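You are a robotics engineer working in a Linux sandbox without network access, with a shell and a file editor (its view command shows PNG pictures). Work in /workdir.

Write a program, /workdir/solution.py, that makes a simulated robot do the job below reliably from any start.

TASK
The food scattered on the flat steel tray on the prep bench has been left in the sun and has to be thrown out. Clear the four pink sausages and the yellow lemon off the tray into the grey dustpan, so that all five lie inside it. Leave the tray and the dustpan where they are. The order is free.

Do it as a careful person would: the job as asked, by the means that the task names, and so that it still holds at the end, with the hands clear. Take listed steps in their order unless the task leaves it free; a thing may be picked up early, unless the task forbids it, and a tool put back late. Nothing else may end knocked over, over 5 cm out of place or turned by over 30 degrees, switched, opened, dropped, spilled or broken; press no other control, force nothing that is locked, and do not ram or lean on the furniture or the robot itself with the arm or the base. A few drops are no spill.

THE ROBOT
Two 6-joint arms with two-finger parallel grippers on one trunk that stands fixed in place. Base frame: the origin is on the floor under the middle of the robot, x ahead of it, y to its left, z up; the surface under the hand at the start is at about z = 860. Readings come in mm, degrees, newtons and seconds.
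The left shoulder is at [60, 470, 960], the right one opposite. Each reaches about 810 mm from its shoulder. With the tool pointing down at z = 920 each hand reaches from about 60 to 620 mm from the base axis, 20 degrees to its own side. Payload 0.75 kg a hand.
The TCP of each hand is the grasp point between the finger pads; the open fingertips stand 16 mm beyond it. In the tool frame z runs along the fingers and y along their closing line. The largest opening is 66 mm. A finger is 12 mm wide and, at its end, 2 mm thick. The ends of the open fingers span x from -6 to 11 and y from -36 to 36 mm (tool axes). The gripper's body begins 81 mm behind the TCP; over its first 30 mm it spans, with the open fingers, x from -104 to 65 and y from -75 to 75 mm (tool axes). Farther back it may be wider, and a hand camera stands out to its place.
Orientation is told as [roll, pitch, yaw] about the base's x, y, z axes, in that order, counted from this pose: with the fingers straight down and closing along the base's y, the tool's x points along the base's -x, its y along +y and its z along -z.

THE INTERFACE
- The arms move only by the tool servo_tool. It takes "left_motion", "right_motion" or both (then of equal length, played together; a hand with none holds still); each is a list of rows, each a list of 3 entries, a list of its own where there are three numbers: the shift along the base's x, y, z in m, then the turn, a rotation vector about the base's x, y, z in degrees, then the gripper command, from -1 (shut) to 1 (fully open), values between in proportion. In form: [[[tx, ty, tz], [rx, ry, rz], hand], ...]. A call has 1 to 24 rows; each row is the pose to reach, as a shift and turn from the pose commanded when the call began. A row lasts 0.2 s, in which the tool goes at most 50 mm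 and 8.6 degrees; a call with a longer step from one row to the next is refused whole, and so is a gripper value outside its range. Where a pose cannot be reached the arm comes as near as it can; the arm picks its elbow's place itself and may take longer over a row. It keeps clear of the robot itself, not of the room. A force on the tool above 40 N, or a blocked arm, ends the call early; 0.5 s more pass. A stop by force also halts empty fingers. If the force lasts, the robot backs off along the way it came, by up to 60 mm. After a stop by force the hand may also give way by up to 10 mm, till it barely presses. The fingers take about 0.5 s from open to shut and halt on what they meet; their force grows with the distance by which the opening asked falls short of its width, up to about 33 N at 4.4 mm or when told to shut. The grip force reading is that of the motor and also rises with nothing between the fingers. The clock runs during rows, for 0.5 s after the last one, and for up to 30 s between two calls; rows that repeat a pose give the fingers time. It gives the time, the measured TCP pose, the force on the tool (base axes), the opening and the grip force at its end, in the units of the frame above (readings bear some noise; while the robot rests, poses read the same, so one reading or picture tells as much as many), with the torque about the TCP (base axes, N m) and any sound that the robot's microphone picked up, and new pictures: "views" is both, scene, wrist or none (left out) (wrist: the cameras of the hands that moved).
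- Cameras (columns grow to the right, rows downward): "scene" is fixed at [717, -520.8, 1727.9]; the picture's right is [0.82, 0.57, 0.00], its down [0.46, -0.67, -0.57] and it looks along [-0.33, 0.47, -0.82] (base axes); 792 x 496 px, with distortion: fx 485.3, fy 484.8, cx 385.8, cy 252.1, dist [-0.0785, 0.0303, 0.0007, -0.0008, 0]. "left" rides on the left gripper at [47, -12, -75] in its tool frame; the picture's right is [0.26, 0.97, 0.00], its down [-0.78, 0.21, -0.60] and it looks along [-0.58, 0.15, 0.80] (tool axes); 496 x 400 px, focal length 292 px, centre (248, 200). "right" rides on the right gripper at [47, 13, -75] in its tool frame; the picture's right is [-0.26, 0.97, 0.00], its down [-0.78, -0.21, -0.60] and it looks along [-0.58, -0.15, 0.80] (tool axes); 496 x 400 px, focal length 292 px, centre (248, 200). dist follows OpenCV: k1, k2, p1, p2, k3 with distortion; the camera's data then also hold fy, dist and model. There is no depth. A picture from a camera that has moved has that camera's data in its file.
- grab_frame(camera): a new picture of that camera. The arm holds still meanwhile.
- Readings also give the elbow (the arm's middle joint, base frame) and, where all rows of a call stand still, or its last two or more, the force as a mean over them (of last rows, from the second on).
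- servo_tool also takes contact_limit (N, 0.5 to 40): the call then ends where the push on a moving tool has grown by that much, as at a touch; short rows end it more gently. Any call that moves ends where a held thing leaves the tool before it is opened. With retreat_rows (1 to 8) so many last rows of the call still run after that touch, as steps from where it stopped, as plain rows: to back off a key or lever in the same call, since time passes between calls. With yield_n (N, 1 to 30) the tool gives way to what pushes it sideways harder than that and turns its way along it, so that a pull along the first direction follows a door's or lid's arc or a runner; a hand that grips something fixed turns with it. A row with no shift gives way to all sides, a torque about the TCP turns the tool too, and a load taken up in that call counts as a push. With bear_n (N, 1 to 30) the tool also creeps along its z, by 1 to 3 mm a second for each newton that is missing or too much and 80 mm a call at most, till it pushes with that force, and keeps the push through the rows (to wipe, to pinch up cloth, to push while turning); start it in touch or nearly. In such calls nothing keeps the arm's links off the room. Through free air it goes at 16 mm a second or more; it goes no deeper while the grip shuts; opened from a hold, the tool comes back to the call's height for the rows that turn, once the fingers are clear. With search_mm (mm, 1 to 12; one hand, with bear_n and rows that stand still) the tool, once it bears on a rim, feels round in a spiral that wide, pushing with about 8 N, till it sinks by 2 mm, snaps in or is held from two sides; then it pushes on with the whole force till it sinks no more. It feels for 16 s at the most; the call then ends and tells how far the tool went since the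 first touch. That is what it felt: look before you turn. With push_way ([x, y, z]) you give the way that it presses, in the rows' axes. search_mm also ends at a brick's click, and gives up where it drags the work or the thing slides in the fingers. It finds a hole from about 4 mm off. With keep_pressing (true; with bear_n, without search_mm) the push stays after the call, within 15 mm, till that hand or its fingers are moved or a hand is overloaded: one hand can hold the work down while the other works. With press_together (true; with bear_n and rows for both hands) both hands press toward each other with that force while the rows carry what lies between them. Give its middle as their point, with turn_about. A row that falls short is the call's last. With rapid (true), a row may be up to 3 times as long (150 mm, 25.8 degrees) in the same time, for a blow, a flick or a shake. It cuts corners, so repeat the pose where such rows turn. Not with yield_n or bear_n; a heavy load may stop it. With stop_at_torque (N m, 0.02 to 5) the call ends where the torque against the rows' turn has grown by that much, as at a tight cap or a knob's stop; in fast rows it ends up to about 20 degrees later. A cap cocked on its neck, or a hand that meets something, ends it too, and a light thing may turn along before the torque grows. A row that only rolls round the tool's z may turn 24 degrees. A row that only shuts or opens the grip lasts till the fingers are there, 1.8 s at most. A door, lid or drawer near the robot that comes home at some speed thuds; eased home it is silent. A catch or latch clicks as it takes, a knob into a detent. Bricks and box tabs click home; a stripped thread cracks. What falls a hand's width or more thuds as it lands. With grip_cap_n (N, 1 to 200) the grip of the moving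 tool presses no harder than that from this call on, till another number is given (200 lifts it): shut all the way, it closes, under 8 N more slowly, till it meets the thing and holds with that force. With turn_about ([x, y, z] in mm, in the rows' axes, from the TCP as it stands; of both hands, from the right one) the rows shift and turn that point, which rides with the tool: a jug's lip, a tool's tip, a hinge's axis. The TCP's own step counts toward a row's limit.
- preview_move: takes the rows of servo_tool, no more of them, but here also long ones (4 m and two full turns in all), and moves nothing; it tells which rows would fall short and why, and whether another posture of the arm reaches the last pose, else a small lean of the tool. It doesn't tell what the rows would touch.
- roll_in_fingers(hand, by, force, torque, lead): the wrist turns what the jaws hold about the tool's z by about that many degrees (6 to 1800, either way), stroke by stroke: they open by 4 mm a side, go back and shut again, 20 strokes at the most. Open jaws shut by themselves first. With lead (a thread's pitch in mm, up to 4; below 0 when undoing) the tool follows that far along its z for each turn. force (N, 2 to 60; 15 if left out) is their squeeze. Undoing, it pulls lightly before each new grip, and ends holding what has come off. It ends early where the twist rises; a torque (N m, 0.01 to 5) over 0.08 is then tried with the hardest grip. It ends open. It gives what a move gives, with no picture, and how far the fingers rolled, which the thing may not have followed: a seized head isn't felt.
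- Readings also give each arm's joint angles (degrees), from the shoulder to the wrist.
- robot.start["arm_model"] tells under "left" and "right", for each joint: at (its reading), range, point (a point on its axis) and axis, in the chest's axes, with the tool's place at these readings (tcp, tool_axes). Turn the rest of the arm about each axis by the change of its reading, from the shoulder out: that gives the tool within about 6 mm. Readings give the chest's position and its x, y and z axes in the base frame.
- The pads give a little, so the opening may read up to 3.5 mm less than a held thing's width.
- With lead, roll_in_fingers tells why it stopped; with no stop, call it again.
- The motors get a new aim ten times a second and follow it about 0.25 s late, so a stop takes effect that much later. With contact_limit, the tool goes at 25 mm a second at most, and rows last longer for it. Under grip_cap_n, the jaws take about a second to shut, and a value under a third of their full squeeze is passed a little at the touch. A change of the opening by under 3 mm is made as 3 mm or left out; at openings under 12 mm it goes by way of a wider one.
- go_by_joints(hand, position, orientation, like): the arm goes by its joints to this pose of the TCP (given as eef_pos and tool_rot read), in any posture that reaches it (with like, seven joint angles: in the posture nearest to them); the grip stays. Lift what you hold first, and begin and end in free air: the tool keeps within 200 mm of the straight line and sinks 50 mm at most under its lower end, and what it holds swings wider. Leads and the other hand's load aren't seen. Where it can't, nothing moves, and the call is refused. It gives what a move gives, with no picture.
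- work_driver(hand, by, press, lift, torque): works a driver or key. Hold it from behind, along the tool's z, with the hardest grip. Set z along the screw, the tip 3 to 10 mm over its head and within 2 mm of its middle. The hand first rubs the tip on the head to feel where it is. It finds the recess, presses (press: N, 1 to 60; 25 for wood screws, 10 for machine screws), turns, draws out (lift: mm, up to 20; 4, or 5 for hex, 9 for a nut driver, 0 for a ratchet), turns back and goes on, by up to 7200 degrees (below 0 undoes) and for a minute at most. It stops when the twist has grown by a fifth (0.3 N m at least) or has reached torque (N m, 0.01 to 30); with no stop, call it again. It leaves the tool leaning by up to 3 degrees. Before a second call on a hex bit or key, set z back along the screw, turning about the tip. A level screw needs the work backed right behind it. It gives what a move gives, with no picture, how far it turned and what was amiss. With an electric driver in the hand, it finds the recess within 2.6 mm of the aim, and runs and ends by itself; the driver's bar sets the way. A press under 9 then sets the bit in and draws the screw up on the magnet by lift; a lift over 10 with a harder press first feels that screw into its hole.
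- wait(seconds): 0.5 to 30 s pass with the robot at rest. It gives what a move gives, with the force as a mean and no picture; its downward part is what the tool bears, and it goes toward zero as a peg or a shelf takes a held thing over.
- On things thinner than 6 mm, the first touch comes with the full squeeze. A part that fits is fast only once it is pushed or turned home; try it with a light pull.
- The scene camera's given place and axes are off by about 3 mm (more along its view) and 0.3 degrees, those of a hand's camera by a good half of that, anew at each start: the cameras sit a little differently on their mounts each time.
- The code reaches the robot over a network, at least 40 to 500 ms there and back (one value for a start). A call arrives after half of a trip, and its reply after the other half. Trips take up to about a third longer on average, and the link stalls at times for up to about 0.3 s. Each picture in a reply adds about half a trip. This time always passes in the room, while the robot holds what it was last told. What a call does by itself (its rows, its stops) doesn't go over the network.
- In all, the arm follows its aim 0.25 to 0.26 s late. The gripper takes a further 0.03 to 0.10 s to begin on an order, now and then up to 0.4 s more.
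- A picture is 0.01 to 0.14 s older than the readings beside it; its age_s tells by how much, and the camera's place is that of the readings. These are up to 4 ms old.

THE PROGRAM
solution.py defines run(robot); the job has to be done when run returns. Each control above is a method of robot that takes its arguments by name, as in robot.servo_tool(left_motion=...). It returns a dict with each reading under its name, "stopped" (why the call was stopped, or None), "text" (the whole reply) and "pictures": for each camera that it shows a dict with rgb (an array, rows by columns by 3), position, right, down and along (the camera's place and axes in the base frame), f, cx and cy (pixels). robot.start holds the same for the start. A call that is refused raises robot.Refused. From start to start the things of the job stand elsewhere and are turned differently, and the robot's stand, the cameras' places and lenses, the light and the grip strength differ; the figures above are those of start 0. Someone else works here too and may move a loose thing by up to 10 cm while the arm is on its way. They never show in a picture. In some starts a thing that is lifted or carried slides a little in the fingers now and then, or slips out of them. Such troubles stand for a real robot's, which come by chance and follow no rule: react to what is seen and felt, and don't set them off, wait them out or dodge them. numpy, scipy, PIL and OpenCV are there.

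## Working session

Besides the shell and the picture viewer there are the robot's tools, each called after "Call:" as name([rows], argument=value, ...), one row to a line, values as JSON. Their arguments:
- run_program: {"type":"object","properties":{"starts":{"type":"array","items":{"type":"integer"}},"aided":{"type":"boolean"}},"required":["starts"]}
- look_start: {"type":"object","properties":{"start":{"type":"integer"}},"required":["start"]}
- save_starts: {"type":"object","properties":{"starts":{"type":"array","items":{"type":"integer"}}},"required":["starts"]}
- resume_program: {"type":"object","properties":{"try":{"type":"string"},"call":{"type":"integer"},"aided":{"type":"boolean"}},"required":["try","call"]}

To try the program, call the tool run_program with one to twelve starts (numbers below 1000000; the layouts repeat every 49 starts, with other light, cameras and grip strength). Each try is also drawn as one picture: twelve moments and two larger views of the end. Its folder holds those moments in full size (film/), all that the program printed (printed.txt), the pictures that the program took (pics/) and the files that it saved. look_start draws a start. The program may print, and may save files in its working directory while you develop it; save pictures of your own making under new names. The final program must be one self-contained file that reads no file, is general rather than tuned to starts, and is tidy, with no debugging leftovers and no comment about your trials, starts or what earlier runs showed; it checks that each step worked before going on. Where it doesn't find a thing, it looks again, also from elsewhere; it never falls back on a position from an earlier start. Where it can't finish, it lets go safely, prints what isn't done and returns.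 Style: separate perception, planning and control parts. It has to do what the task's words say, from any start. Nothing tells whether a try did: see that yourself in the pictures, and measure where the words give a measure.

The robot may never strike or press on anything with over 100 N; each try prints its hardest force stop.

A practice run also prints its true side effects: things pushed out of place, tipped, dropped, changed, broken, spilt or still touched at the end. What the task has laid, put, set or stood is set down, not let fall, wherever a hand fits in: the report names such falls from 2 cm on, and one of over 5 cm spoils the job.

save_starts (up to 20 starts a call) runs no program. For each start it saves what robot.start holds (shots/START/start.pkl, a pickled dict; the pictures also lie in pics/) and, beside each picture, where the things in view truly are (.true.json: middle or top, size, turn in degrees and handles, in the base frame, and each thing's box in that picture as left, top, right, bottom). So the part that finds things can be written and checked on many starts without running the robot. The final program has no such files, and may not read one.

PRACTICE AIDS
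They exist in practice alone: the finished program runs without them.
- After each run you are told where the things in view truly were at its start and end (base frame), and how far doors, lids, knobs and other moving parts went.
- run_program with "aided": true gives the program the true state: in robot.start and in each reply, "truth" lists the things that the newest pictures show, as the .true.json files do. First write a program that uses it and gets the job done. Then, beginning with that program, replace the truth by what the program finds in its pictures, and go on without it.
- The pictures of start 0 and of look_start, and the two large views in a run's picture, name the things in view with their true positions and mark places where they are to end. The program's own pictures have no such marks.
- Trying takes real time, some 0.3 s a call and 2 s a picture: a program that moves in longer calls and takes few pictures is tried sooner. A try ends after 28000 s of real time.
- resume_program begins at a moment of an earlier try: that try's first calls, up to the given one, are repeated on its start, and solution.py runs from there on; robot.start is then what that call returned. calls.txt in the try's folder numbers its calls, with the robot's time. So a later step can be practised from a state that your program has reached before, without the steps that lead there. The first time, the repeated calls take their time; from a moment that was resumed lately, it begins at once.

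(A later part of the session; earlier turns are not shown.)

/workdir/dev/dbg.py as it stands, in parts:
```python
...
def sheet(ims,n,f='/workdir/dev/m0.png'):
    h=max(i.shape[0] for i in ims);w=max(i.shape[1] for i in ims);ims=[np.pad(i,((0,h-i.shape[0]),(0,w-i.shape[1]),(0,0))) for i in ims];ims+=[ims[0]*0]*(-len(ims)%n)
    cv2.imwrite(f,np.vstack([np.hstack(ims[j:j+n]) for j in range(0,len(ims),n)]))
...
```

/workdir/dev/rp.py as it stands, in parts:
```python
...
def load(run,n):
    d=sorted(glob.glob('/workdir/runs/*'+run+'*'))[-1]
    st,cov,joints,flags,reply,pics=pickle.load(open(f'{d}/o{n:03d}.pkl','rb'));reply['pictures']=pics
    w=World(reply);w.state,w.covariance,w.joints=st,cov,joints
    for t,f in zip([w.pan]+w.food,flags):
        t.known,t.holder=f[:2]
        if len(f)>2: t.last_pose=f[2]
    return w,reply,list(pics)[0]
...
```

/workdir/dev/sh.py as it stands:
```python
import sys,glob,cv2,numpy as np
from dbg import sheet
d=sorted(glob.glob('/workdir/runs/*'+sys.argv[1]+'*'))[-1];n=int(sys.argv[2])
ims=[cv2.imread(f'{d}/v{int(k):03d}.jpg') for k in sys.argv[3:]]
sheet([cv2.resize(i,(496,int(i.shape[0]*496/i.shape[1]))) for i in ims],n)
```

```bash
cd /workdir/dev; cat > ends.py <<'EOF'
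import sys,glob,cv2,numpy as np
from dbg import sheet
ims=[]
for d in sorted(sum([glob.glob('/workdir/runs/'+a+'*') for a in sys.argv[2:]],[])):
    v=sorted(glob.glob(d+'/v*.jpg')) or sorted(glob.glob(d+'/pics/*.png'))
    f=cv2.imread(d+'/film.png');a=f[600:1000,0:640];b=cv2.imread(v[-1]);b=cv2.resize(b,(int(b.shape[1]*400/b.shape[0]),400))[:,:496]
    im=np.hstack([a,b]);cv2.putText(im,d.split('/')[-1],(5,25),0,0.8,(255,255,0),2);ims.append(cv2.resize(im,None,fx=0.75,fy=0.75,interpolation=cv2.INTER_AREA))
sheet(ims,int(sys.argv[1]))
EOF
python ends.py 2 012; for s in 8 0 7 14; do echo == $s; grep -E "STEP|search|False|X|grip .* 0 |stop|force" ../runs/012_start$s/trace.txt | cut -c1-150; done
```

```text
== 8
   search n=5 side=None cost=2.1 worst=0.6 [11.5 41.6  3.2 64.7 50.2  2.  80.5  0.7 12.  -1. ]
   search n=5 side=-1 cost=2.0 worst=0.6 [10.6 40.9  3.  65.4 48.6  2.  81.8  0.7 12.5 -1. ]
STEP right sausage 3 0 at [ 345.8 -190.3  876.2    2.    -0.4   -0. ]  cpu=7
  look 8 right t=23 cpu=0.8 ..X.+. [ 0.1  0.   0.2 -0.  -0.  -0. ]
  look 9 right t=26 cpu=0.1 ..X.+. [-0.1 -0.1  0.1 -0.   0.   0. ]
  grip r 0 {'grip_cap_n': 6.0} -> 24.5 5.5 
  look 10 right t=29 cpu=0.1 ..X.+. [ 0.  0. -0. -0.  0. -0.]
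  look 11 right t=31 cpu=0.6 ..X.+. [ 0.4 -0.2  0.2  0.   0.  -0.1]
   search n=4 side=-1 cost=1.1 worst=0.6 [  4.8  30.1   0.4 101.2  47.    2.   83.8   0.    7.7  -1. ]
  look 12 right t=36 cpu=0.2 +.X.+. [-0.6  0.5  0.8 -0.  -0.1  0.2]
   search n=4 side=-1 cost=1.1 worst=0.6 [  4.8  30.1   0.4 101.2  47.    2.   83.8   0.    7.7  -1. ]
  look 13 right t=40 cpu=0.2 +.X.+. [ 0.1  0.   0.3  0.  -0.   0. ]
  look 14 right t=42 cpu=0.1 +.X.+. [ 0.1  0.  -0.   0.  -0.   0. ]
  look 15 right t=48 cpu=0.2 +.X.+. [ 0.   0.2 -0.4  0.   0.1  0.1]
   search n=4 side=None cost=1.3 worst=0.6 [  5.6  40.6  -1.8  36.5  28.8   2.  126.    0.8  -4.2  -1. ]
   search n=4 side=-1 cost=1.2 worst=0.6 [  5.8  40.4  -1.9  36.9  29.3   2.  125.4   0.9  -4.9  -1. ]
STEP right sausage 4 0 at [343.9  49.7 876.4   0.2  -0.4  -0. ]  cpu=5
  grip r 0 {'grip_cap_n': 6.0} -> 24.7 4.8 
   search n=4 side=-1 cost=1.1 worst=0.5 [  3.7  36.   -0.6  37.5  29.7   2.  124.5   0.7  -6.3  -1. ]
   search n=4 side=-1 cost=1.0 worst=0.6 [  2.4  32.2  -0.2  38.3  29.9   2.  123.    0.5  -6.8  -1. ]
   search n=3 side=None cost=0.7 worst=0.5 [  3.5  19.9   0.9  36.3 -53.8   2.  106.5   0.7   2.8  -1. ]
   search n=3 side=-1 cost=0.6 worst=0.5 [  3.6  20.1   1.2  34.8 -51.8   2.  104.6   0.7   3.4  -1. ]
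STEP right sausage 1 180 at [ 354.7 -131.   875.8   -1.5    0.    -0. ]  cpu=0
  grip r 0 {'grip_cap_n': 6.0} -> 23.8 5.8 
   search n=3 side=-1 cost=0.5 worst=0.4 [  2.4  18.    0.4  34.8 -51.5   2.  104.    0.    2.8  -1. ]
   search n=3 side=-1 cost=0.5 worst=0.4 [  2.   17.2   0.2  34.9 -51.5   2.  103.7  -0.    2.6  -1. ]
   search n=2 side=None cost=0.4 worst=0.3 [ 11.6  20.5   1.8  -2.8 -52.4   2.  100.9   0.5  11.3  -1. ]
   search n=2 side=-1 cost=0.5 worst=0.4 [ 14.   21.   -5.7  -1.2 -52.5   2.  101.8   0.6  12.4  -1. ]
STEP right sausage 2 0 at [338.8  -5.5 876.4   2.3  -0.7   0. ]  cpu=0
  grip r 0 {'grip_cap_n': 6.0} -> 24.7 4.1 
   search n=2 side=-1 cost=0.3 worst=0.3 [  7.1  17.6  -1.   -0.3 -52.8   2.  102.8   0.3  10.3  -1. ]
   search n=2 side=-1 cost=0.2 worst=0.2 [  4.7  15.9  -0.3  -0.2 -53.    2.  103.4   0.4   9.9  -1. ]
   search n=1 side=None cost=0.0 worst=0.2 [  0.   11.5   0.9  92.9 -67.5   1.   93.1   0.2   3.9  -1. ]
   search n=1 side=-1 cost=0.0 worst=0.2 [  0.   11.5   0.9  92.9 -67.5   1.   93.1   0.2   3.9  -1. ]
STEP right lemon 0 180 at [336.9 -65.5 891.3 179.6  12.4  -0.1]  cpu=0
  grip r 0 {'grip_cap_n': 6.0} -> 55.6 5.5 
   search n=1 side=-1 cost=0.0 worst=0.1 [  0.    9.7   0.2  92.9 -67.5   1.   93.1   0.1   3.2  -1. ]
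   search n=1 side=-1 cost=0.0 worst=0.1 [  0.    7.    0.   92.9 -67.5   1.   92.9   0.1   3.2  -1. ]
== 0
   search n=5 side=None cost=7.1 worst=0.8 [  28.    45.    -6.1   82.2  -59.6    6.3 -129.8    7.6    0.6    1. ]
   search n=5 side=1 cost=6.1 worst=0.8 [  26.2   45.     0.5   77.6  -47.5    4.9 -136.4    5.7    5.3    1. ]
STEP left sausage 1 0 at [345.8 101.2 876.2   0.1  -0.2   0.1]  cpu=15
  grip l 0 {'grip_cap_n': 6.0} -> 24.0 6.4 
   search n=5 side=1 cost=5.6 worst=0.8 [  14.7   38.9    0.1   78.9  -50.6    6.7 -135.2    7.2    1.1    1. ]
   search n=5 side=1 cost=5.9 worst=0.8 [  13.9   38.4    0.1   79.1  -49.9    7.2 -135.1    7.5    1.1    1. ]
   search n=4 side=None cost=4.0 worst=0.8 [  28.    45.    -1.6   30.4   -9.5    5.9 -141.5    6.9    3.7    1. ]
   search n=4 side=1 cost=4.0 worst=0.8 [  28.    45.    -1.6   30.4   -9.5    5.9 -141.5    6.9    3.7    1. ]
STEP left sausage 2 0 at [342.5  45.  876.7   1.7  -0.7   0.2]  cpu=4
  grip l 0 {'grip_cap_n': 6.0} -> 24.7 4.7 
   search n=4 side=1 cost=4.3 worst=0.8 [  27.2   44.7   -1.5   31.3   -9.     7.1 -141.5    6.6    3.1    1. ]
   search n=4 side=1 cost=4.1 worst=0.8 [  25.2   43.8   -1.2   31.4   -9.1    7.3 -141.5    6.8    3.1    1. ]
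  look 24 left t=126 cpu=0.7 ..X... [-0.1 -0.   0.4 -0.  -0.   0. ]
   search n=3 side=None cost=2.3 worst=0.7 [  21.8   41.3    1.8   83.4   -2.7    2.  -126.9    1.7   11.4    1. ]
   search n=3 side=1 cost=2.4 worst=0.7 [  21.8   41.8   -0.8   83.5   -2.7    2.  -126.9    1.4   12.1    1. ]
STEP left sausage 4 0 at [356.6 -80.9 876.9  -2.3  -0.3   0.1]  cpu=1
  look 26 left t=144 cpu=1.2 .X..++ [-0.   0.2 -1.   0.1  0.2  0.1]
  look 27 left t=148 cpu=0.1 .X..++ [ 0.   0.1 -0.5 -0.  -0.  -0. ]
  look 28 left t=150 cpu=0.2 .X.... [-0.1  0.1  0.2 -0.   0.  -0. ]
  look 29 left t=157 cpu=0.1 .X...+ [-0.  -0.   0.1  0.  -0.   0. ]
  grip l 0 {'grip_cap_n': 6.0} -> 24.2 6.2 
  look 30 left t=162 cpu=0.1 .X...+ [ 0.   0.1 -0.1 -0.  -0.  -0. ]
  look 31 left t=165 cpu=0.8 .X..++ [-0.  -0.1 -0.1  0.   0.  -0. ]
   search n=2 side=1 cost=1.6 worst=0.5 [   0.    29.9    1.1    9.8   53.8    4.2 -112.4   -0.7  -25.1    1. ]
  look 32 left t=170 cpu=0.2 +X.+.+ [-0.1  0.3 -0.3  0.   0.   0. ]
   search n=2 side=1 cost=1.6 worst=0.6 [   0.    29.7    1.    10.1   53.9    4.1 -112.7   -0.8  -25.8    1. ]
  look 33 left t=176 cpu=0.2 +X...+ [ 0.  -0.1  0.1 -0.   0.   0. ]
  look 34 left t=178 cpu=0.4 .X.... [-0.  -0.   0.1  0.  -0.  -0. ]
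  look 35 left t=191 cpu=0.2 +X++.+ [-0.7  0.  -0.1 -0.  -0.2  0.1]
   search n=2 side=None cost=2.2 worst=0.7 [  23.7   38.8   -0.    84.7    0.9    2.  -126.1    1.9    0.6    1. ]
   search n=2 side=1 cost=32.2 worst=4.5 [   0.    45.   -14.    86.1    1.9    7.6 -123.6   -0.1  -14.8    1. ]
   search n=2 side=-1 cost=13.2 worst=1.5 [  28.    27.3   14.    91.3   12.4   11.7 -118.2   -2.7   30.    -1. ]
STEP right sausage 3 0 at [ 345.9 -141.6  876.5    1.9   -0.4    0.1] relay to [340.5  46.2 875.9   2.3   0.    0. ] cpu=7
  grip r 0 {'grip_cap_n': 6.0} -> 24.4 4.6 
   search n=2 side=None cost=2.0 worst=0.8 [  27.4   40.2    1.5   82.7   -2.1    2.  -127.5    1.6    9.     1. ]
   search n=2 side=1 cost=2.0 worst=0.8 [  27.4   40.2    1.5   82.7   -2.1    2.  -127.5    1.6    9.     1. ]
STEP left sausage 3 0 at [339.   47.7 875.8   1.7   0.   -0. ]  cpu=4
  grip l 0 {'grip_cap_n': 6.0} -> 24.2 5.5 
   search n=2 side=1 cost=2.0 worst=0.7 [   0.     0.9    0.    80.3   -6.1    2.7 -130.6    2.4   17.6    1. ]
   search n=2 side=1 cost=2.3 worst=0.7 [   0.     0.8    0.    80.8   -5.5    2.9 -130.5    2.6   18.2    1. ]
   search n=1 side=None cost=1.0 worst=0.6 [  0.   41.4  -0.4  76.3  78.8   6.  -19.5   1.3  -2.1  -1. ]
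   search n=1 side=-1 cost=1.0 worst=0.6 [  0.   41.4  -0.4  76.3  78.8   6.  -19.5   1.3  -2.1  -1. ]
STEP right lemon 0 180 at [347.9 -21.4 891.7 172.5  -0.1  -0. ]  cpu=0
  grip r 0 {'grip_cap_n': 6.0} -> 53.6 4.0 
   search n=1 side=-1 cost=0.4 worst=0.6 [  0.    3.1  -0.   76.4  78.8   5.6 -18.7   1.5  -1.8  -1. ]
  look 63 right t=341 cpu=1.4 +.+.X. [ 0.2 -0.  -0.5 -0.1  0.2 -0.1]
   search n=1 side=-1 cost=0.3 worst=0.5 [  0.    2.9  -0.   79.   77.9   4.5 -21.5   0.7  -2.3  -1. ]
  look 64 right t=347 cpu=1.6 +.+XX. [-0.1  0.1  0.1 -0.  -0.  -0. ]
  look 65 right t=355 cpu=1.5 ...XX. [-2.  -0.1  0.5 -0.1 -0.1 -0. ]
  look 66 right t=370 cpu=0.5 ++++X+ [ 0.8  0.2 -0.9 -0.1  0.   0.1]
== 7
   search n=5 side=None cost=27.4 worst=1.9 [ 28.   45.    0.8 111.7  14.8  13.9  90.1   7.9  21.3  -1. ]
   search n=5 side=-1 cost=27.4 worst=1.9 [ 28.   45.    0.8 111.7  14.8  13.9  90.1   7.9  21.3  -1. ]
STEP right sausage 3 0 at [344.2 -90.7 876.    1.9  -0.2   0. ]  cpu=28
  grip r 0 {'grip_cap_n': 6.0} -> 24.5 5.7 
   search n=5 side=-1 cost=24.2 worst=1.8 [ 13.1  33.8   0.   61.5 -37.9  11.6 100.9   7.   10.2  -1. ]
   search n=5 side=-1 cost=26.0 worst=1.9 [ 13.   33.8   0.   61.6 -38.4  11.4 101.    7.4  10.8  -1. ]
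   search n=4 side=None cost=27.6 worst=2.0 [ 28.   45.  -11.9  36.8  33.2  14.   56.8   5.7  27.2   1. ]
   search n=4 side=1 cost=27.6 worst=2.0 [ 28.   45.  -11.9  36.8  33.2  14.   56.8   5.7  27.2   1. ]
STEP left sausage 2 0 at [347.4 149.7 876.3   0.1  -0.3   0. ]  cpu=19
  grip l 0 {'grip_cap_n': 6.0} -> 24.0 4.1 
   search n=4 side=1 cost=28.2 worst=2.0 [ 27.9  45.  -11.8  35.9  32.5  14.   55.9   5.2  27.2   1. ]
   search n=4 side=1 cost=27.6 worst=2.0 [ 27.8  44.9 -11.6  36.1  32.6  14.   56.4   5.5  27.1   1. ]
   search n=3 side=None cost=14.8 worst=2.1 [ 28.   45.   -1.4 108.2   3.4   8.9  93.    6.4  21.5  -1. ]
   search n=3 side=-1 cost=14.8 worst=2.1 [ 28.   45.   -1.4 108.2   3.4   8.9  93.    6.4  21.5  -1. ]
STEP right sausage 4 0 at [356.3 -31.  876.4  -1.8  -0.3   0. ]  cpu=13
  grip r 0 {'grip_cap_n': 6.0} -> 24.5 4.9 
   search n=3 side=-1 cost=14.4 worst=2.1 [ 11.9  33.    0.  108.7   8.4  13.7  91.6   7.7  23.4  -1. ]
   search n=3 side=-1 cost=13.9 worst=2.1 [ 11.8  33.    0.  108.7   8.4  13.6  91.5   7.8  23.5  -1. ]
   search n=2 side=None cost=16.9 worst=2.2 [ 25.9  42.6  -1.3  90.8 -51.    2.1 111.5   2.    0.2  -1. ]
   search n=2 side=-1 cost=16.5 worst=2.2 [ 27.7  36.6   0.6  91.5 -56.6   6.8 112.8   2.4  10.   -1. ]
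STEP right sausage 1 0 at [341.8  93.  876.4   1.8  -0.7   0.3]  cpu=7
  grip r 0 {'grip_cap_n': 6.0} -> 24.5 5.6 
  look 41 right t=211 cpu=0.8 .X.... [-0. -0.  0.  0. -0. -0.]
   search n=1 side=-1 cost=6.9 worst=1.8 [  3.3  22.2   0.   90.9 -54.7   3.4 111.9  -1.7  30.   -1. ]
  look 42 right t=217 cpu=0.3 +X..++ [-0.5  0.6  0.1  0.1  0.   0.1]
   search n=1 side=-1 cost=7.0 worst=1.8 [  3.1  22.    0.   91.2 -55.5   4.9 112.1  -2.3  30.   -1. ]
  look 43 right t=221 cpu=0.2 +X.... [-0.3  0.2 -0.1  0.   0.1  0. ]
  look 44 right t=222 cpu=0.2 +X...+ [-0.   0.1  0.2  0.   0.   0. ]
  look 45 right t=230 cpu=1.5 +X++X+ [-0.1 -0.2 -0.4  0.  -0.  -0. ]
  look 46 left t=237 cpu=0.5 +++.X+ [0.4 0.1 0.2 0.  0.1 0.2]
   search n=1 side=None cost=7.6 worst=2.2 [  0.   48.   -3.8  12.8 -71.    5.3 110.8   5.2  -7.2   1. ]
   search n=1 side=1 cost=7.6 worst=2.2 [  0.   48.   -3.8  12.8 -71.    5.3 110.8   5.2  -7.2   1. ]
STEP left lemon 0 0 at [346.3  23.8 892.   -1.6   0.    0. ]  cpu=3
  grip l 0 {'grip_cap_n': 6.0} -> 54.2 4.3 
   search n=1 side=1 cost=8.8 worst=2.2 [  0.   48.   -3.8  12.7 -72.1   5.2 111.3   5.4  -7.7   1. ]
   search n=1 side=1 cost=8.6 worst=2.2 [  0.   48.   -3.8  12.7 -72.1   5.2 111.2   5.4  -7.7   1. ]
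== 14
   search n=5 side=None cost=10.7 worst=1.4 [ 28.   45.    7.2  72.8 -19.9  13.5 -94.5   1.   22.3  -1. ]
   search n=5 side=-1 cost=10.4 worst=1.4 [ 28.   45.    4.3  70.5 -19.9  12.6 -95.7   0.4  25.   -1. ]
STEP right sausage 2 0 at [347.8 -43.3 876.4   2.1  -0.4  -0. ]  cpu=18
  grip r 0 {'grip_cap_n': 6.0} -> 24.1 4.6 
   search n=5 side=-1 cost=9.8 worst=1.4 [ 17.3  39.8   1.2  65.  -20.3  12.3 -96.3  -0.4  23.9  -1. ]
   search n=5 side=-1 cost=9.6 worst=1.4 [ 17.2  39.8   1.2  65.  -20.4  12.2 -96.5  -0.5  23.9  -1. ]
   search n=4 side=None cost=6.9 worst=1.4 [  3.5  31.8  -2.2  20.6  53.    2.1 -58.1   0.1  -7.   -1. ]
   search n=4 side=-1 cost=7.2 worst=1.4 [  7.5  30.1   5.8  22.1  53.7   3.7 -60.1   1.3 -13.1  -1. ]
STEP right sausage 3 0 at [357.7  17.2 876.2  -1.9  -0.3   0.1]  cpu=11
  look 16 right t=83 cpu=0.9 ++..X. [ 0.1  0.3 -0.1  0.  -0.  -0.1]
APPROACH -> False
   search n=4 side=None cost=6.6 worst=1.4 [  2.8  30.6   1.2  20.8  57.2   2.6 -58.8   0.6  -8.4  -1. ]
   search n=4 side=-1 cost=6.6 worst=1.4 [  2.2  30.6   0.8  20.5  57.5   2.6 -58.4   0.7  -8.   -1. ]
STEP right sausage 3 0 at [303.5  -4.9 876.   -3.4   0.   -0. ]  cpu=11
  grip r 0 {'grip_cap_n': 6.0} -> 24.1 5.7 
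   search n=4 side=-1 cost=6.3 worst=1.4 [  0.5  20.8   0.   18.9  60.9   2.  -56.2  -0.6  -5.3  -1. ]
   search n=4 side=-1 cost=6.3 worst=1.4 [  0.5  20.4   0.   18.9  60.9   2.  -56.2  -0.6  -5.6  -1. ]
   search n=3 side=None cost=6.3 worst=1.4 [ 23.   44.7  -7.1  15.4  -0.1  14.  -61.   -5.8 -14.6  -1. ]
   search n=3 side=-1 cost=7.0 worst=1.4 [ 27.3  45.    8.9  14.8   2.8  13.7 -62.1  -5.7 -30.   -1. ]
STEP right sausage 4 0 at [342.6 142.1 875.8   2.2  -0.1   0. ]  cpu=9
  grip r 0 {'grip_cap_n': 6.0} -> 24.1 4.2 
  look 32 right t=165 cpu=0.4 ..X..+ [-0. -0.  0.  0. -0. -0.]
   search n=3 side=-1 cost=7.1 worst=1.4 [ 17.1  39.9   2.7  13.8   6.9  14.  -62.9  -6.4 -30.   -1. ]
   search n=3 side=-1 cost=7.1 worst=1.4 [ 17.1  39.9   2.7  13.8   6.9  14.  -62.9  -6.4 -30.   -1. ]
   search n=2 side=None cost=2.6 worst=0.8 [  28.    44.9   -8.1  104.4  -20.7    5.9 -100.5    0.8  -21.9    1. ]
   search n=2 side=1 cost=2.6 worst=0.8 [  28.    44.9   -8.1  104.4  -20.7    5.9 -100.5    0.8  -21.9    1. ]
STEP left sausage 1 0 at [373.  205.5 866.9   0.5   4.1   0.5]  cpu=4
APPROACH -> False
   search n=2 side=None cost=2.6 worst=0.8 [  28.    45.    -7.8  104.4  -20.6    5.8 -100.5    0.8  -22.1    1. ]
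   search n=2 side=1 cost=2.6 worst=0.8 [  28.    45.    -7.8  104.4  -20.6    5.8 -100.5    0.8  -22.1    1. ]
STEP left sausage 1 0 at [360.6 203.6 869.5  -3.6  -0.8   0.8]  cpu=3
  grip l 0 {'grip_cap_n': 6.0} -> 24.6 4.9 
   search n=2 side=1 cost=1.6 worst=0.7 [   0.3    7.3   -0.   104.5  -20.3    7.1 -100.5    0.   -25.1    1. ]
   search n=2 side=1 cost=1.5 worst=0.7 [   0.3    7.1   -0.   104.1  -20.5    6.8 -100.9   -0.6  -24.3    1. ]
  look 47 left t=228 cpu=1.0 +.+X.+ [ 0.  -0.2  0.1  0.1 -0.  -0. ]
   search n=1 side=None cost=1.8 worst=0.7 [   0.    47.8    0.1   80.4   79.1    3.8 -161.5    1.5   -8.4    1. ]
   search n=1 side=1 cost=1.8 worst=0.7 [   0.    47.6    0.4   80.4   79.1    3.8 -161.8    1.8   -8.5    1. ]
STEP left lemon 0 180 at [338.7  85.1 891.1  -1.6 -12.3  -0. ]  cpu=2
  grip l 0 {'grip_cap_n': 6.0} -> 54.2 4.9 
   search n=1 side=1 cost=1.3 worst=0.7 [   0.    21.2    0.    80.4   79.2    3.6 -162.2    2.1   -7.9    1. ]
  look 55 left t=264 cpu=0.6 +.++X. [-1.2 -1.7 -0.4 -0.1  0.2 -0.3]
   search n=1 side=1 cost=0.3 worst=0.4 [   0.    11.8    0.    78.6   78.7    3.7 -161.7    2.7   -8.4    1. ]
  look 56 left t=268 cpu=0.2 ..++X. [-0.3 -0.3  0.3  0.  -0.  -0.1]
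  look 57 left t=269 cpu=0.2 ....X. [-0.2 -0.1  0.2  0.  -0.  -0. ]
  look 58 left t=276 cpu=0.9 ++++X+ [ 0.6  0.1  0.3 -0.1 -0.   0.1]
```

View /workdir/dev/m0.png

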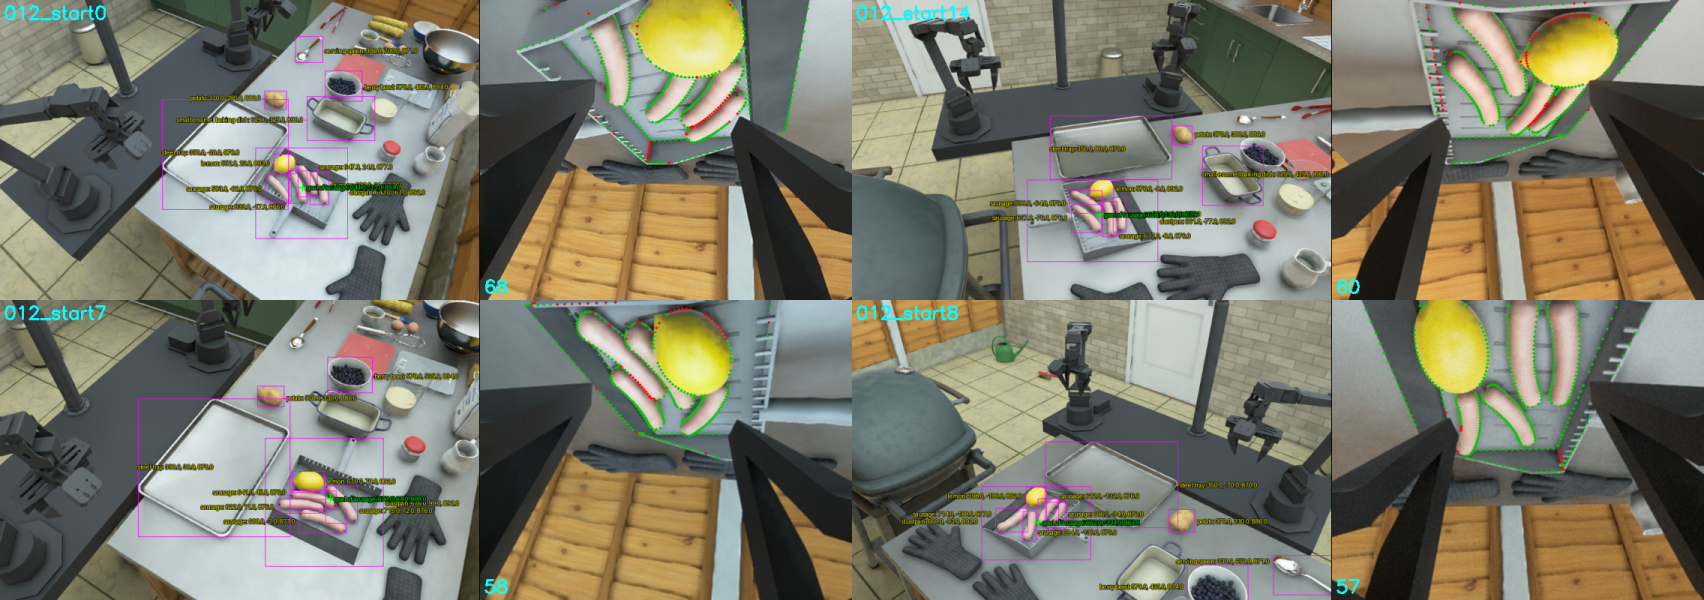

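```bash
cd /workdir/runs/012_start0; grep -n -A42 "look 25 " trace.txt | grep -v "^.*\[\[\|^[0-9]*-     \[" | cut -c1-170; echo ......; grep -A38 "look 61 " trace.txt | cut -c1-170
```

```text
128:  look 25 left t=139 cpu=0.8 +.++.. [-1.3 -0.1  0.2 -0.1  0.1  0.2]
129-     vs truth 0:-11,-2,-0,0 1:-3,12,1,-2 2:-6,-2,-0,1 3:22,-25,1,-13 4:-3,-0,-0,-0 5:-3,-1,1,-0
130-   search n=3 side=None cost=2.3 worst=0.7 [  21.8   41.3    1.8   83.4   -2.7    2.  -126.9    1.7   11.4    1. ]
131-   search n=3 side=1 cost=2.4 worst=0.7 [  21.8   41.8   -0.8   83.5   -2.7    2.  -126.9    1.4   12.1    1. ]
132-STEP left sausage 4 0 at [356.6 -80.9 876.9  -2.3  -0.3   0.1]  cpu=1
136-APPROACH
137-  move l to [284.6 -80.8 954.5] err [-0.   1.8  3.8 -0.2 -2.8  0.1] F [-4.  28.8 -3.1] w 66.0 d 581 
138-  look 26 left t=144 cpu=1.2 .X..++ [-0.   0.2 -1.   0.1  0.2  0.1]
139-     vs truth 0:-11,-3,-0,0 2:-6,-2,-0,1 3:22,-25,1,-13 4:-3,-2,0,-0 5:-4,-1,1,-0
140-  move l to [301.1 -79.9 920. ] err [ 1.1  1.1 -0.6 -0.3 -0.7  0.1] F [-3.3 14.   1.1] w 42.9 d 578 
141-  look 27 left t=148 cpu=0.1 .X..++ [ 0.   0.1 -0.5 -0.  -0.  -0. ]
142-     vs truth 0:-11,-3,-0,0 2:-6,-2,-0,1 3:22,-25,1,-13 4:-3,-2,1,-0 5:-4,-1,1,-0
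143-  move l to [316.5 -78.6 902.8] err [-1.   0.1  0.7  0.1 -0.6  0.1] F [-6.3 21.5  0.8] w 42.2 d 579 
144-  look 28 left t=150 cpu=0.2 .X.... [-0.1  0.1  0.2 -0.   0.  -0. ]
145-     vs truth 0:-11,-3,-0,0 2:-6,-2,-0,1 3:22,-25,1,-13 4:-3,-2,1,-0 5:-4,0,1,0
146-  move l to [331.3 -77.2 886.4] err [-1.3 -1.1  0.8 -0.1 -0.3 -0.1] F [-7.1 19.4  1.4] w 42.2 d 580 
147-  move l to [331.3 -77.2 886.4] err [-0.4 -1.  -1.6 -0.1  0.  -0.3] F [  3.1 -18.4   7.7] w 42.2 d 579 
148-  move l to [331.3 -77.2 886.4] err [-0.5 -0.9 -1.6 -0.   0.  -0.3] F [-1.6  1.9  1.3] w 42.2 d 579 
149-  move l to [331.3 -77.2 886.4] err [-0.4 -0.9 -1.6 -0.   0.  -0.3] F [-1.1 -1.1  1.8] w 42.1 d 579 
150-  look 29 left t=157 cpu=0.1 .X...+ [-0.  -0.   0.1  0.  -0.   0. ]
151-     vs truth 0:-11,-3,-0,0 2:-6,-2,-0,1 3:22,-25,1,-13 4:-3,-2,1,-0 5:-3,1,1,0
152-  move l to [331.7 -76.6 886.4] err [ 0.8  0.4 -0.4  0.   0.2  0.4] F [  3.2 -12.1  -5.7] w 42.2 d 579 
153-APPROACH -> True
154-  grip l 0 {'grip_cap_n': 6.0} -> 24.2 6.2 
155-  look 30 left t=162 cpu=0.1 .X...+ [ 0.   0.1 -0.1 -0.  -0.  -0. ]
156-     inhand [ 10.5  -4.6 -22.4 -10.8  41.   -4.6]
157-     vs truth 0:-11,-3,-0,0 2:-6,-2,-0,1 3:22,-25,1,-13 4:-3,-2,1,-0 5:-3,-1,2,-1
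158-LOWER
159-  move l to [332.3 -71.  957.8] err [-0.1 -0.5  0.1 -0.1  0.2  0.4] F [ 0.   2.5 -8.5] w 24.2 d 588 
160-  look 31 left t=165 cpu=0.8 .X..++ [-0.  -0.1 -0.1  0.   0.  -0. ]
161-     inhand [ 11.5  -4.4 -23.7 -11.3  40.4  -4.1]
162-     vs truth 0:-11,-3,-0,0 2:-6,-2,-0,1 3:22,-25,1,-13 4:-3,-2,1,-0 5:-2,-1,1,-1
163-   search n=2 side=1 cost=1.6 worst=0.5 [   0.    29.9    1.1    9.8   53.8    4.2 -112.4   -0.7  -25.1    1. ]
164-  move l to [552.2 -36.9 968.6] err [ 3.9 -0.5  2.  -0.6 -0.2 -0.4] F [-8.8  8.1  0.1] w 24.2 d 588 
165-  look 32 left t=170 cpu=0.2 +X.+.+ [-0.1  0.3 -0.3  0.   0.   0. ]
166-     inhand [ 11.5  -3.8 -23.4 -11.3  40.2  -4.1]
167-     vs truth 0:-11,-3,-0,0 2:-5,-3,-0,0 3:21,-24,1,-12 4:-3,-2,1,-0 5:-3,-2,1,-1
168-   search n=2 side=1 cost=1.6 worst=0.6 [   0.    29.7    1.    10.1   53.9    4.1 -112.7   -0.8  -25.8    1. ]
169-  move l to [552.4 -37.5 968.9] err [ 2.8  0.5 -1.8 -0.2  0.   0.1] F [ 26.9 -26.2   1.8] w 24.2 d 587 
170-  move l to [557.6 -43.  920.1] err [-2.6  2.1  2.7  0.  -0.1 -0.2] F [ 4.3 -3.8  5.2] w 24.2 d 580 
......
  look 61 right t=334 cpu=0.1 ...... [ 0. -0. -0. -0.  0.  0.]
     inhand [ -4.1  -0.6  -5.3 179.9 -41.4  -0.3]
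     vs truth 0:-5,-3,-0,-0 1:2,-1,-1,-8 2:-3,-4,0,2 3:21,-19,1,-17 4:-4,-4,0,-1 5:-6,-2,2,-0
LOWER
  move r to [347.7 -20.7 971. ] err [-0.7  0.1 -4.  -0.5  0.5  0.4] F [-1.1 -1.7 -9.5] w 53.6 d 516 
  look 62 right t=337 cpu=0.2 +..... [ 0.1  0.   0.1  0.  -0.  -0. ]
     inhand [ -3.9  -0.7  -5.4 179.8 -41.3  -0.3]
     vs truth 0:-5,-3,-0,-0 1:2,-1,-1,-7 2:-3,-4,0,2 3:21,-19,1,-17 4:-4,-4,0,-1 5:-6,-2,2,-0
   search n=1 side=-1 cost=0.4 worst=0.6 [  0.    3.1  -0.   76.4  78.8   5.6 -18.7   1.5  -1.8  -1. ]
  move r to [550.7   5.5 971.3] err [ 1.5 -0.8 -1.4  0.5  1.5  0.8] F [-28.1 -19.1  -6.6] w 53.7 d 588 
  look 63 right t=341 cpu=1.4 +.+.X. [ 0.2 -0.  -0.5 -0.1  0.2 -0.1]
     inhand [ -3.7  -0.5  -5.4 179.7 -40.8  -0.3]
     vs truth 0:-5,-3,-0,-0 1:-2,2,-1,-8 2:-4,-3,1,2 3:21,-19,1,-17 5:-7,-2,2,-0
   search n=1 side=-1 cost=0.3 worst=0.5 [  0.    2.9  -0.   79.   77.9   4.5 -21.5   0.7  -2.3  -1. ]
  move r to [551.3   7.5 971.1] err [ 0.8 -0.4 -1.3  0.4  0.1  0.8] F [31.2 22.3  0.7] w 53.7 d 585 
  move r to [556.7  11.9 934.3] err [-1.6 -1.5  0.8  0.2  0.1  0.2] F [-6.2 -4.9  2.6] w 53.7 d 580 
  look 64 right t=347 cpu=1.6 +.+XX. [-0.1  0.1  0.1 -0.  -0.  -0. ]
     inhand [ -3.8  -0.3  -5.9 179.6 -40.5  -0.3]
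     vs truth 0:-5,-3,-0,-0 1:-2,3,-2,-7 2:-4,-3,1,2 5:-7,-2,2,-0
  move r to [556.8  11.5 912.7] err [-2.5  2.3  3.6  0.3 -0.2  0.4] F [9.3 5.4 6.2] w 53.6 d 577 
  move r to [556.8  11.5 912.7] err [-2.   2.1  2.5  0.1 -0.2  0.3] F [-25.3 -19.   -1.3] w 53.5 d 578 
  move r to [556.8  11.5 912.7] err [-0.7  1.2  2.   0.1 -0.2  0.3] F [-25.5 -16.7  -0.7] w 53.5 d 578 
  move r to [556.8  11.5 912.7] err [ 0.2  0.4 -1.8  0.1 -0.  -0.2] F [10.  10.   7.1] w 53.8 d 577 
  look 65 right t=355 cpu=1.5 ...XX. [-2.  -0.1  0.5 -0.1 -0.1 -0. ]
     inhand [ -3.6  -0.4  -5.  179.9 -41.2  -0.3]
     vs truth 0:-3,-3,-0,-0 1:-3,3,-3,-6 2:-3,-3,1,2 5:-6,-2,2,-0
  move r to [558.8  12.4 903.9] err [-2.9  1.6  5.6  0.4 -0.1  0.6] F [-13.5  -8.3   3.7] w 53.7 d 579 
  move r to [558.8  12.4 903.9] err [ 0.3  1.9  3.7  0.5 -0.1  0. ] F [-13.9  -9.9   4.7] w 53.8 d 581 
  move r to [558.8  12.4 903.9] err [ 1.9  0.4 -0.2  0.3 -0.4 -0.4] F [19.6 17.6  9.7] w 53.9 d 580 
  move r to [558.8  12.4 903.9] err [ 1.2 -2.   0.4 -0.1 -0.1  0. ] F [-16.7 -10.2   2.8] w 54.0 d 580 
LOWER -> True
  grip r 66.0 {} -> 66.0 0.0 
  move r to [555.6   6.9 955.6] err [ 3.2 -2.2 -9.2 -1.1  0.8 -0.6] F [-2.4 -0.6 -8.2] w 66.0 d 588 
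  move r to [555.1   1.8 955.5] err [ 1.   1.4 -0.5  0.2 -0.1  0.2] F [29.8 24.   2.1] w 66.0 d 587 
  move r to [ 452.9  -42.7 1005.9] err [ 4.3 -1.2  2.6  0.3 -1.2 -0.4] F [17.  17.6  4. ] w 66.0 d 545 
  look 66 right t=370 cpu=0.5 ++++X+ [ 0.8  0.2 -0.9 -0.1  0.   0.1]
     vs truth 0:-3,-4,-0,-0 1:-0,2,0,5 2:-3,-3,1,3 3:-3,-2,-0,-0 5:-5,-2,1,-0
  move r to [ 250. -330. 1120.] err [ 2.2 -4.4 -3.  -0.4 -0.5 -0.9] F [7.8 7.9 5.2] w 66.0 d 424 
  move l to [517.7  70.8 997. ] err [-3.3 -2.4 -1.  -0.   0.6 -0.3] F [-16.2  13.5  -4.2] w 65.7 d 551 
```

```bash
cd /workdir/dev; python sh.py 012_start0 4 24 26 27 28 29 30 31 34 62 63 64 65
```

```text
(no output)
```

View /workdir/dev/m0.png

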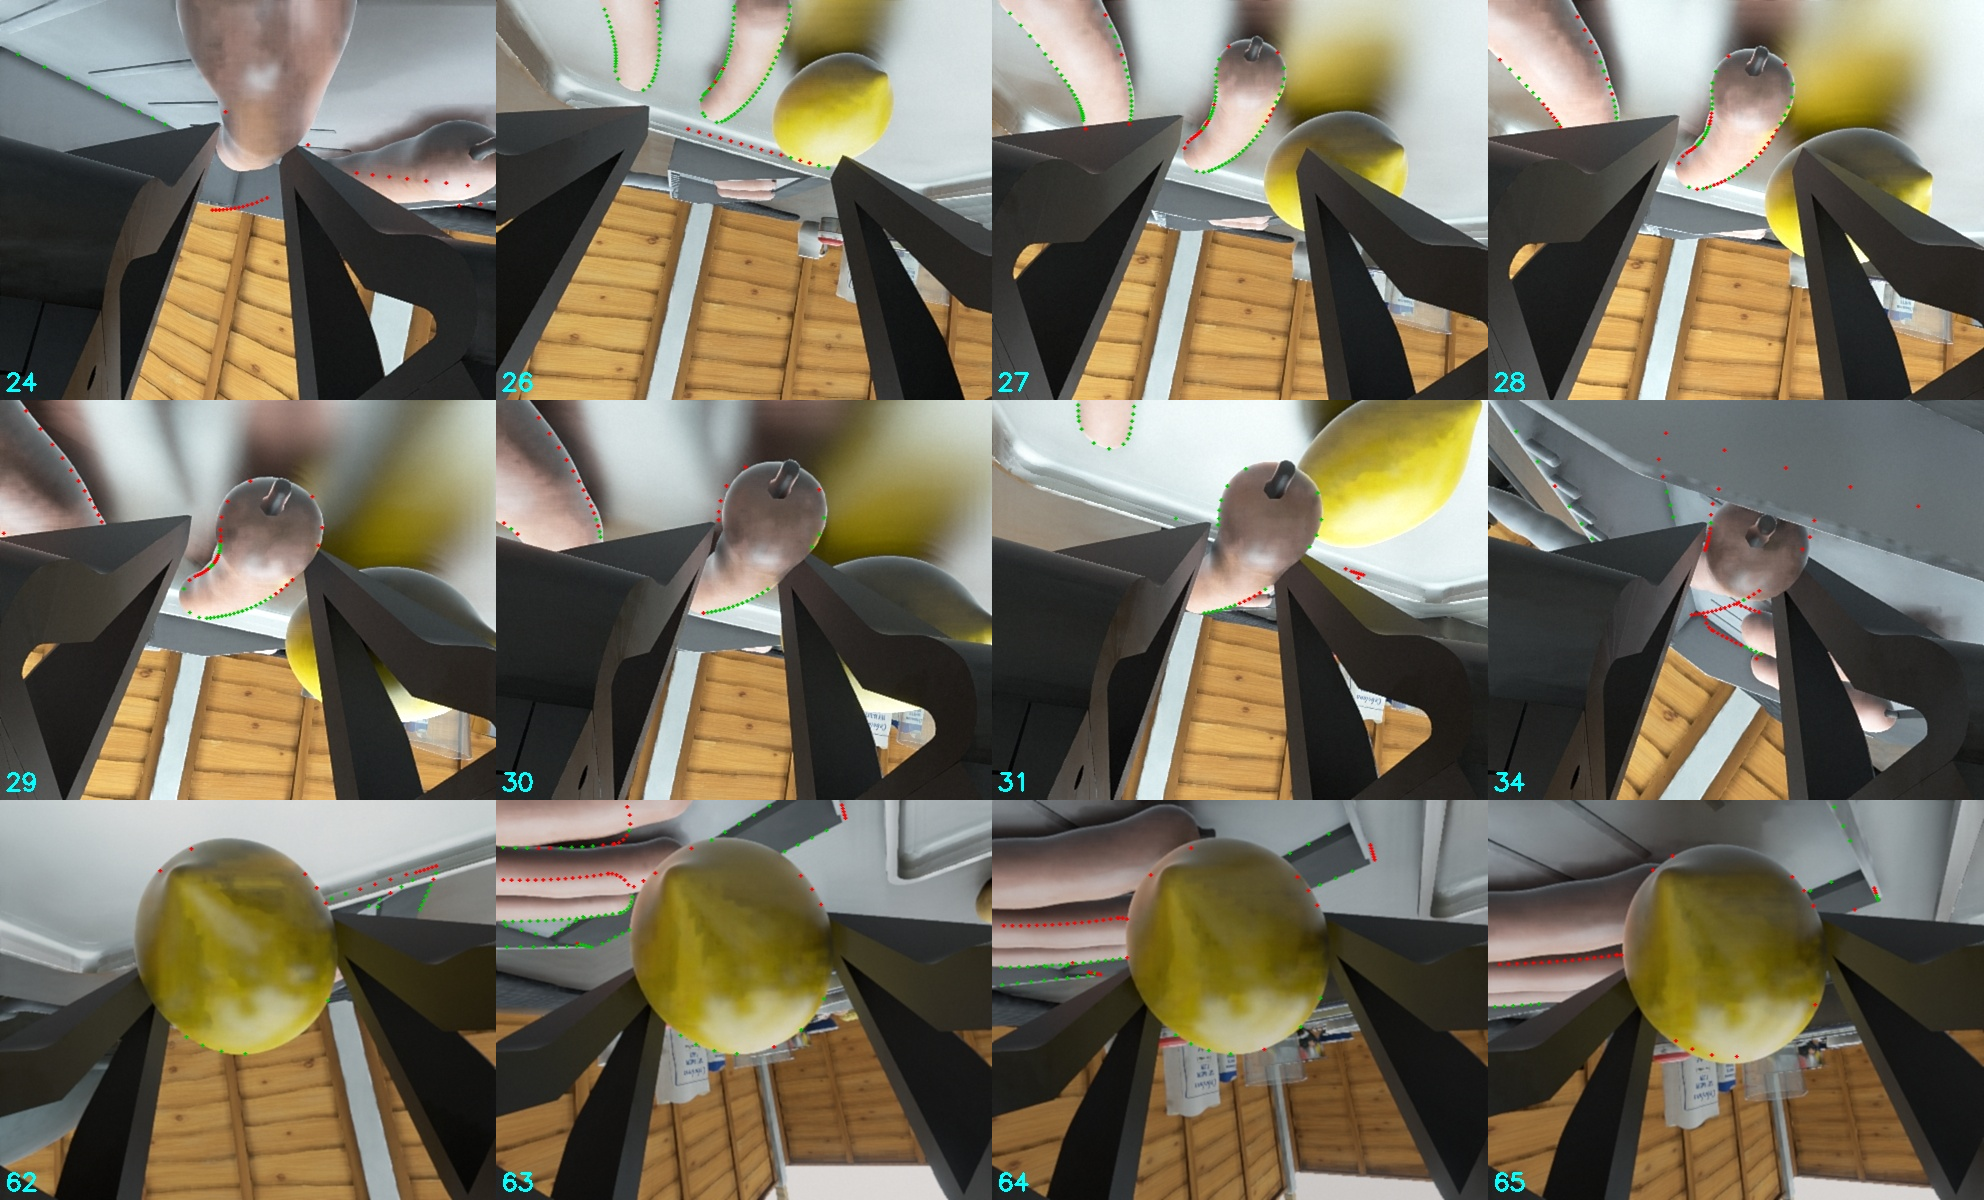

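```bash
cd /workdir/runs/012_start0; grep -A52 "look 6 " trace.txt | grep -v "^.*\[\[\|^     \[" | cut -c1-150 | tail -32; grep -A42 "look 17 " trace.txt | grep -v "^.*\[\[\|^     \[" | cut -c1-150
```

```text
LOWER
  move l to [316.9 103.3 956.4] err [ 0.1 -1.9 -1.7  0.   0.2 -0. ] F [ 1.5  0.5 -8.8] w 24.0 d 431 
  look 11 left t=50 cpu=0.2 +.++.. [ 0.5 -0.3  0.5 -0.  -0.2  0.2]
     inhand [ 15.3  -5.2 -26.  -11.6  44.2  -8. ]
     vs truth 0:-3,-1,-0,-0 1:2,2,0,1 2:-3,0,1,-2 3:-4,1,1,-0 4:-4,0,-0,0 5:-4,1,0,-0
   search n=5 side=1 cost=5.6 worst=0.8 [  14.7   38.9    0.1   78.9  -50.6    6.7 -135.2    7.2    1.1    1. ]
  move l to [653.8  42.8 958.1] err [ 0.9  0.3 -3.5 -1.   1.1 -0.7] F [-27.1  18.4  -3.1] w 24.0 d 587 
  look 12 left t=61 cpu=0.1 +..... [ 2.   2.3  1.8 -0.3 -0.3  0.2]
     inhand [ 15.2  -5.1 -25.8 -12.2  43.9  -8. ]
     vs truth 0:-2,-2,-0,-0 1:3,1,1,1 2:-5,-4,2,-2 3:-2,0,1,-0 4:-3,0,-0,-0 5:-3,0,0,-0
   search n=5 side=1 cost=5.9 worst=0.8 [  13.9   38.4    0.1   79.1  -49.9    7.2 -135.1    7.5    1.1    1. ]
  move l to [653.9  42.  958.4] err [ 0.7  0.7 -0.9 -0.2  0.3 -0.4] F [ 3.9 -1.7 -7.4] w 24.0 d 587 
  move l to [657.1  39.6 917.8] err [-2.   0.4  2.6 -0.2  0.1 -0.4] F [ 4.7 -1.4  5.2] w 24.0 d 582 
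  look 13 left t=66 cpu=0.1 +..... [ 0.1  0.2  0.4 -0.1 -0.   0. ]
     inhand [ 15.1  -5.  -26.  -13.2  43.4  -8. ]
     vs truth 0:-2,-2,-0,-0 1:3,1,1,1 2:-4,-4,2,-2 3:-2,0,1,-0 4:-3,0,-0,-0 5:-3,0,0,-0
  move l to [656.8  39.2 896.1] err [-2.6 -1.2  0.8  0.  -0.3 -0.5] F [ 4.6 -3.2  4.8] w 24.0 d 580 
  move l to [656.8  39.2 896.1] err [-0.7  0.2 -2.2  0.3  0.   0.2] F [-16.   10.2   1.2] w 24.0 d 581 
  move l to [656.8  39.2 896.1] err [-0.3 -0.3 -1.3 -0.1  0.4  0. ] F [-4.9  3.1  2.6] w 24.0 d 582 
  look 14 left t=71 cpu=0.1 +..... [ 0.1  0.2 -0.  -0.   0.   0. ]
     inhand [ 14.5  -5.  -26.4 -13.2  44.9  -8. ]
     vs truth 0:-2,-2,-0,-0 1:3,1,1,1 2:-4,-3,1,-3 3:-2,0,1,-0 4:-3,-0,-0,-0 5:-3,0,0,-0
  move l to [657.2  39.1 888.2] err [-0.3  0.5 -0.4 -0.2 -0.3  0.2] F [ 5.  -4.2  3.9] w 24.0 d 580 
LOWER -> True
  grip l 31.0 {} -> 31.0 0.0 
  move l to [655.4  40.8 953.6] err [ 3.4 -0.1 -0.9  0.2  0.3  0.2] F [-0.8 -0.3 -7.7] w 31.0 d 590 
  move l to [539.   74.4 988. ] err [ 6.2  2.   3.8  0.  -0.5  0.7] F [ 19.6 -15.5   1.1] w 66.0 d 548 
  look 15 left t=80 cpu=0.1 +.+... [ 0.3 -0.5 -0.1 -0.  -0.1 -0. ]
     vs truth 0:-2,-2,-0,-0 1:3,1,1,1 2:-4,-2,1,0 3:-3,-0,1,-0 4:-3,-0,-0,-0 5:-3,-0,0,-0
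   search n=4 side=None cost=4.0 worst=0.8 [  28.    45.    -1.6   30.4   -9.5    5.9 -141.5    6.9    3.7    1. ]
   search n=4 side=1 cost=4.0 worst=0.8 [  28.    45.    -1.6   30.4   -9.5    5.9 -141.5    6.9    3.7    1. ]
STEP left sausage 2 0 at [342.5  45.  876.7   1.7  -0.7   0.2]  cpu=4
  look 17 left t=92 cpu=0.1 ...+.. [-0.1 -0.3  0.2  0.  -0.  -0. ]
     vs truth 0:-2,-2,-0,-0 1:3,2,1,1 2:-4,-2,1,0 3:-2,1,1,-0 4:-3,0,-0,-0 5:-3,-0,1,-0
  move l to [295.6  43.8 901.5] err [-0.4 -0.6  0.5 -0.  -0.4  0. ] F [-0.4 -0.3  4.1] w 41.0 d 466 
  look 18 left t=95 cpu=0.1 ...+.. [-0.   0.   0.1  0.   0.   0. ]
     vs truth 0:-2,-2,-0,-0 1:3,2,1,1 2:-4,-2,1,0 3:-2,1,1,-0 4:-3,0,-0,-0 5:-3,-0,1,-0
  move l to [311.4  46.5 886. ] err [ 0.9 -0.7  1.4 -0.2 -0.2  0. ] F [-0.1 -1.6  5.1] w 41.0 d 464 
  move l to [311.4  46.5 886. ] err [ 0.1  0.  -1.2 -0.1  0.5  0. ] F [ 0.  -3.2  5.1] w 41.0 d 463 
  look 19 left t=98 cpu=0.1 ...+.. [ 0.  -0.  -0.1 -0.  -0.   0. ]
     vs truth 0:-2,-2,-0,-0 1:3,2,1,1 2:-4,-2,1,0 3:-2,1,1,-1 4:-3,0,-0,-0 5:-3,-0,1,-0
APPROACH -> True
  grip l 0 {'grip_cap_n': 6.0} -> 24.7 4.7 
  look 20 left t=102 cpu=0.1 ...+.. [-0. -0.  0. -0. -0. -0.]
     inhand [ 16.8  -5.7 -26.9 -13.1  45.7  -7.1]
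     vs truth 0:-2,-2,-0,-0 1:3,2,1,1 2:-4,-2,1,0 3:-2,0,2,2 4:-3,0,-0,-0 5:-3,-0,1,-0
LOWER
  move l to [311.9  46.8 955.7] err [ 0.4 -1.3  0.4 -0.1  0.4 -0.4] F [ 0.8 -5.6 -6.7] w 23.1 d 480 
  look 21 left t=106 cpu=0.2 ...... [-0.1  0.  -0.3  0.  -0.1  0. ]
     inhand [ 16.8  -5.7 -26.9 -13.1  45.7  -7.1]
     vs truth 0:-3,-2,-0,-0 1:3,2,1,1 2:-4,-2,1,0 3:7,1,20,7 4:-3,0,-0,-0 5:-3,-0,1,-0
   search n=4 side=1 cost=4.3 worst=0.8 [  27.2   44.7   -1.5   31.3   -9.     7.1 -141.5    6.6    3.1    1. ]
  move l to [616.5  -4.  955.9] err [ 2.8  2.8 -2.  -1.   0.8 -0.6] F [-26.9  20.   -3.5] w 23.2 d 586 
  look 22 left t=115 cpu=0.2 +.+... [-1.4 -1.6 -1.2 -0.2  0.3 -0. ]
     inhand [ 16.6  -5.8 -27.  -13.   45.4  -7.2]
     vs truth 0:-12,-2,-0,1 1:-3,12,1,-2 2:-13,-2,2,0 4:-3,-0,-0,-0 5:-3,-1,1,-0
   search n=4 side=1 cost=4.1 worst=0.8 [  25.2   43.8   -1.2   31.4   -9.1    7.3 -141.5    6.8    3.1    1. ]
  move l to [616.9  -4.2 956.5] err [ 2.9  0.3  5.  -0.5 -0.1 -0.1] F [-6.2  6.3 -7.5] w 23.2 d 588 
  move l to [619.6  -6.5 917.2] err [-1.7  1.1 -0.7 -0.3  0.2 -0.3] F [ 5.7 -3.1  5.6] w 23.2 d 581 
  look 23 left t=119 cpu=0.2 +..... [-0.2  0.   0.7 -0.  -0.1  0. ]
     inhand [ 16.7  -5.6 -27.3 -13.9  45.3  -7.2]
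     vs truth 0:-11,-2,-0,1 1:-3,12,1,-2 2:-13,-2,2,0 4:-3,-0,-0,-0 5:-3,-1,1,-0
  move l to [619.2  -6.7 895.3] err [-0.6  0.3  4.6 -0.2 -0.4 -0.3] F [ 5.5 -1.6  8.3] w 23.2 d 580 
  move l to [619.2  -6.7 895.3] err [-0.3  0.1  4.5 -0.2 -0.5 -0.3] F [-22.1  18.3   4.2] w 23.2 d 580 
  move l to [619.2  -6.7 895.3] err [ 1.1  0.   3.7 -0.4 -0.   0.4] F [-21.3  19.7   4.1] w 23.2 d 581 
  move l to [619.2  -6.7 895.3] err [ 0.7 -0.3  1.8 -0.4 -0.5 -0.1] F [ 9.5 -6.7  7.5] w 23.3 d 580 
  look 24 left t=126 cpu=0.7 ..X... [-0.1 -0.   0.4 -0.  -0.   0. ]
     inhand [ 16.7  -5.6 -27.2 -13.7  45.2  -7.2]
     vs truth 0:-11,-2,-0,1 1:-3,12,1,-2 4:-3,-0,-0,-0 5:-3,-1,1,-0
  move l to [619.3  -6.7 887.3] err [-0.4 -0.7  4.6 -0.5 -0.3  0. ] F [-15.5  13.1   5.7] w 23.5 d 579 
  move l to [619.3  -6.7 887.3] err [-0.9 -0.3  0.3  0.1 -0.  -0.1] F [-17.1  15.2   5.5] w 23.5 d 580 
LOWER -> True
  grip l 31.0 {} -> 31.3 0.3 
  move l to [616.3  -5.  953.2] err [  1.3   1.2 -18.2   1.3   1.6   0.6] F [-0.1  0.6 -8.3] w 31.3 d 589 
  move l to [613.    0.2 953.4] err [ 0.3 -0.1 -5.2  0.3  0.5  0.1] F [ 26.2 -22.7  -1. ] w 66.0 d 587 
```

```bash
cd /workdir/dev; python sh.py 012_start0 4 11 12 14 15 17 19 20 21 22 23 24 25
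```

```text
(no output)
```

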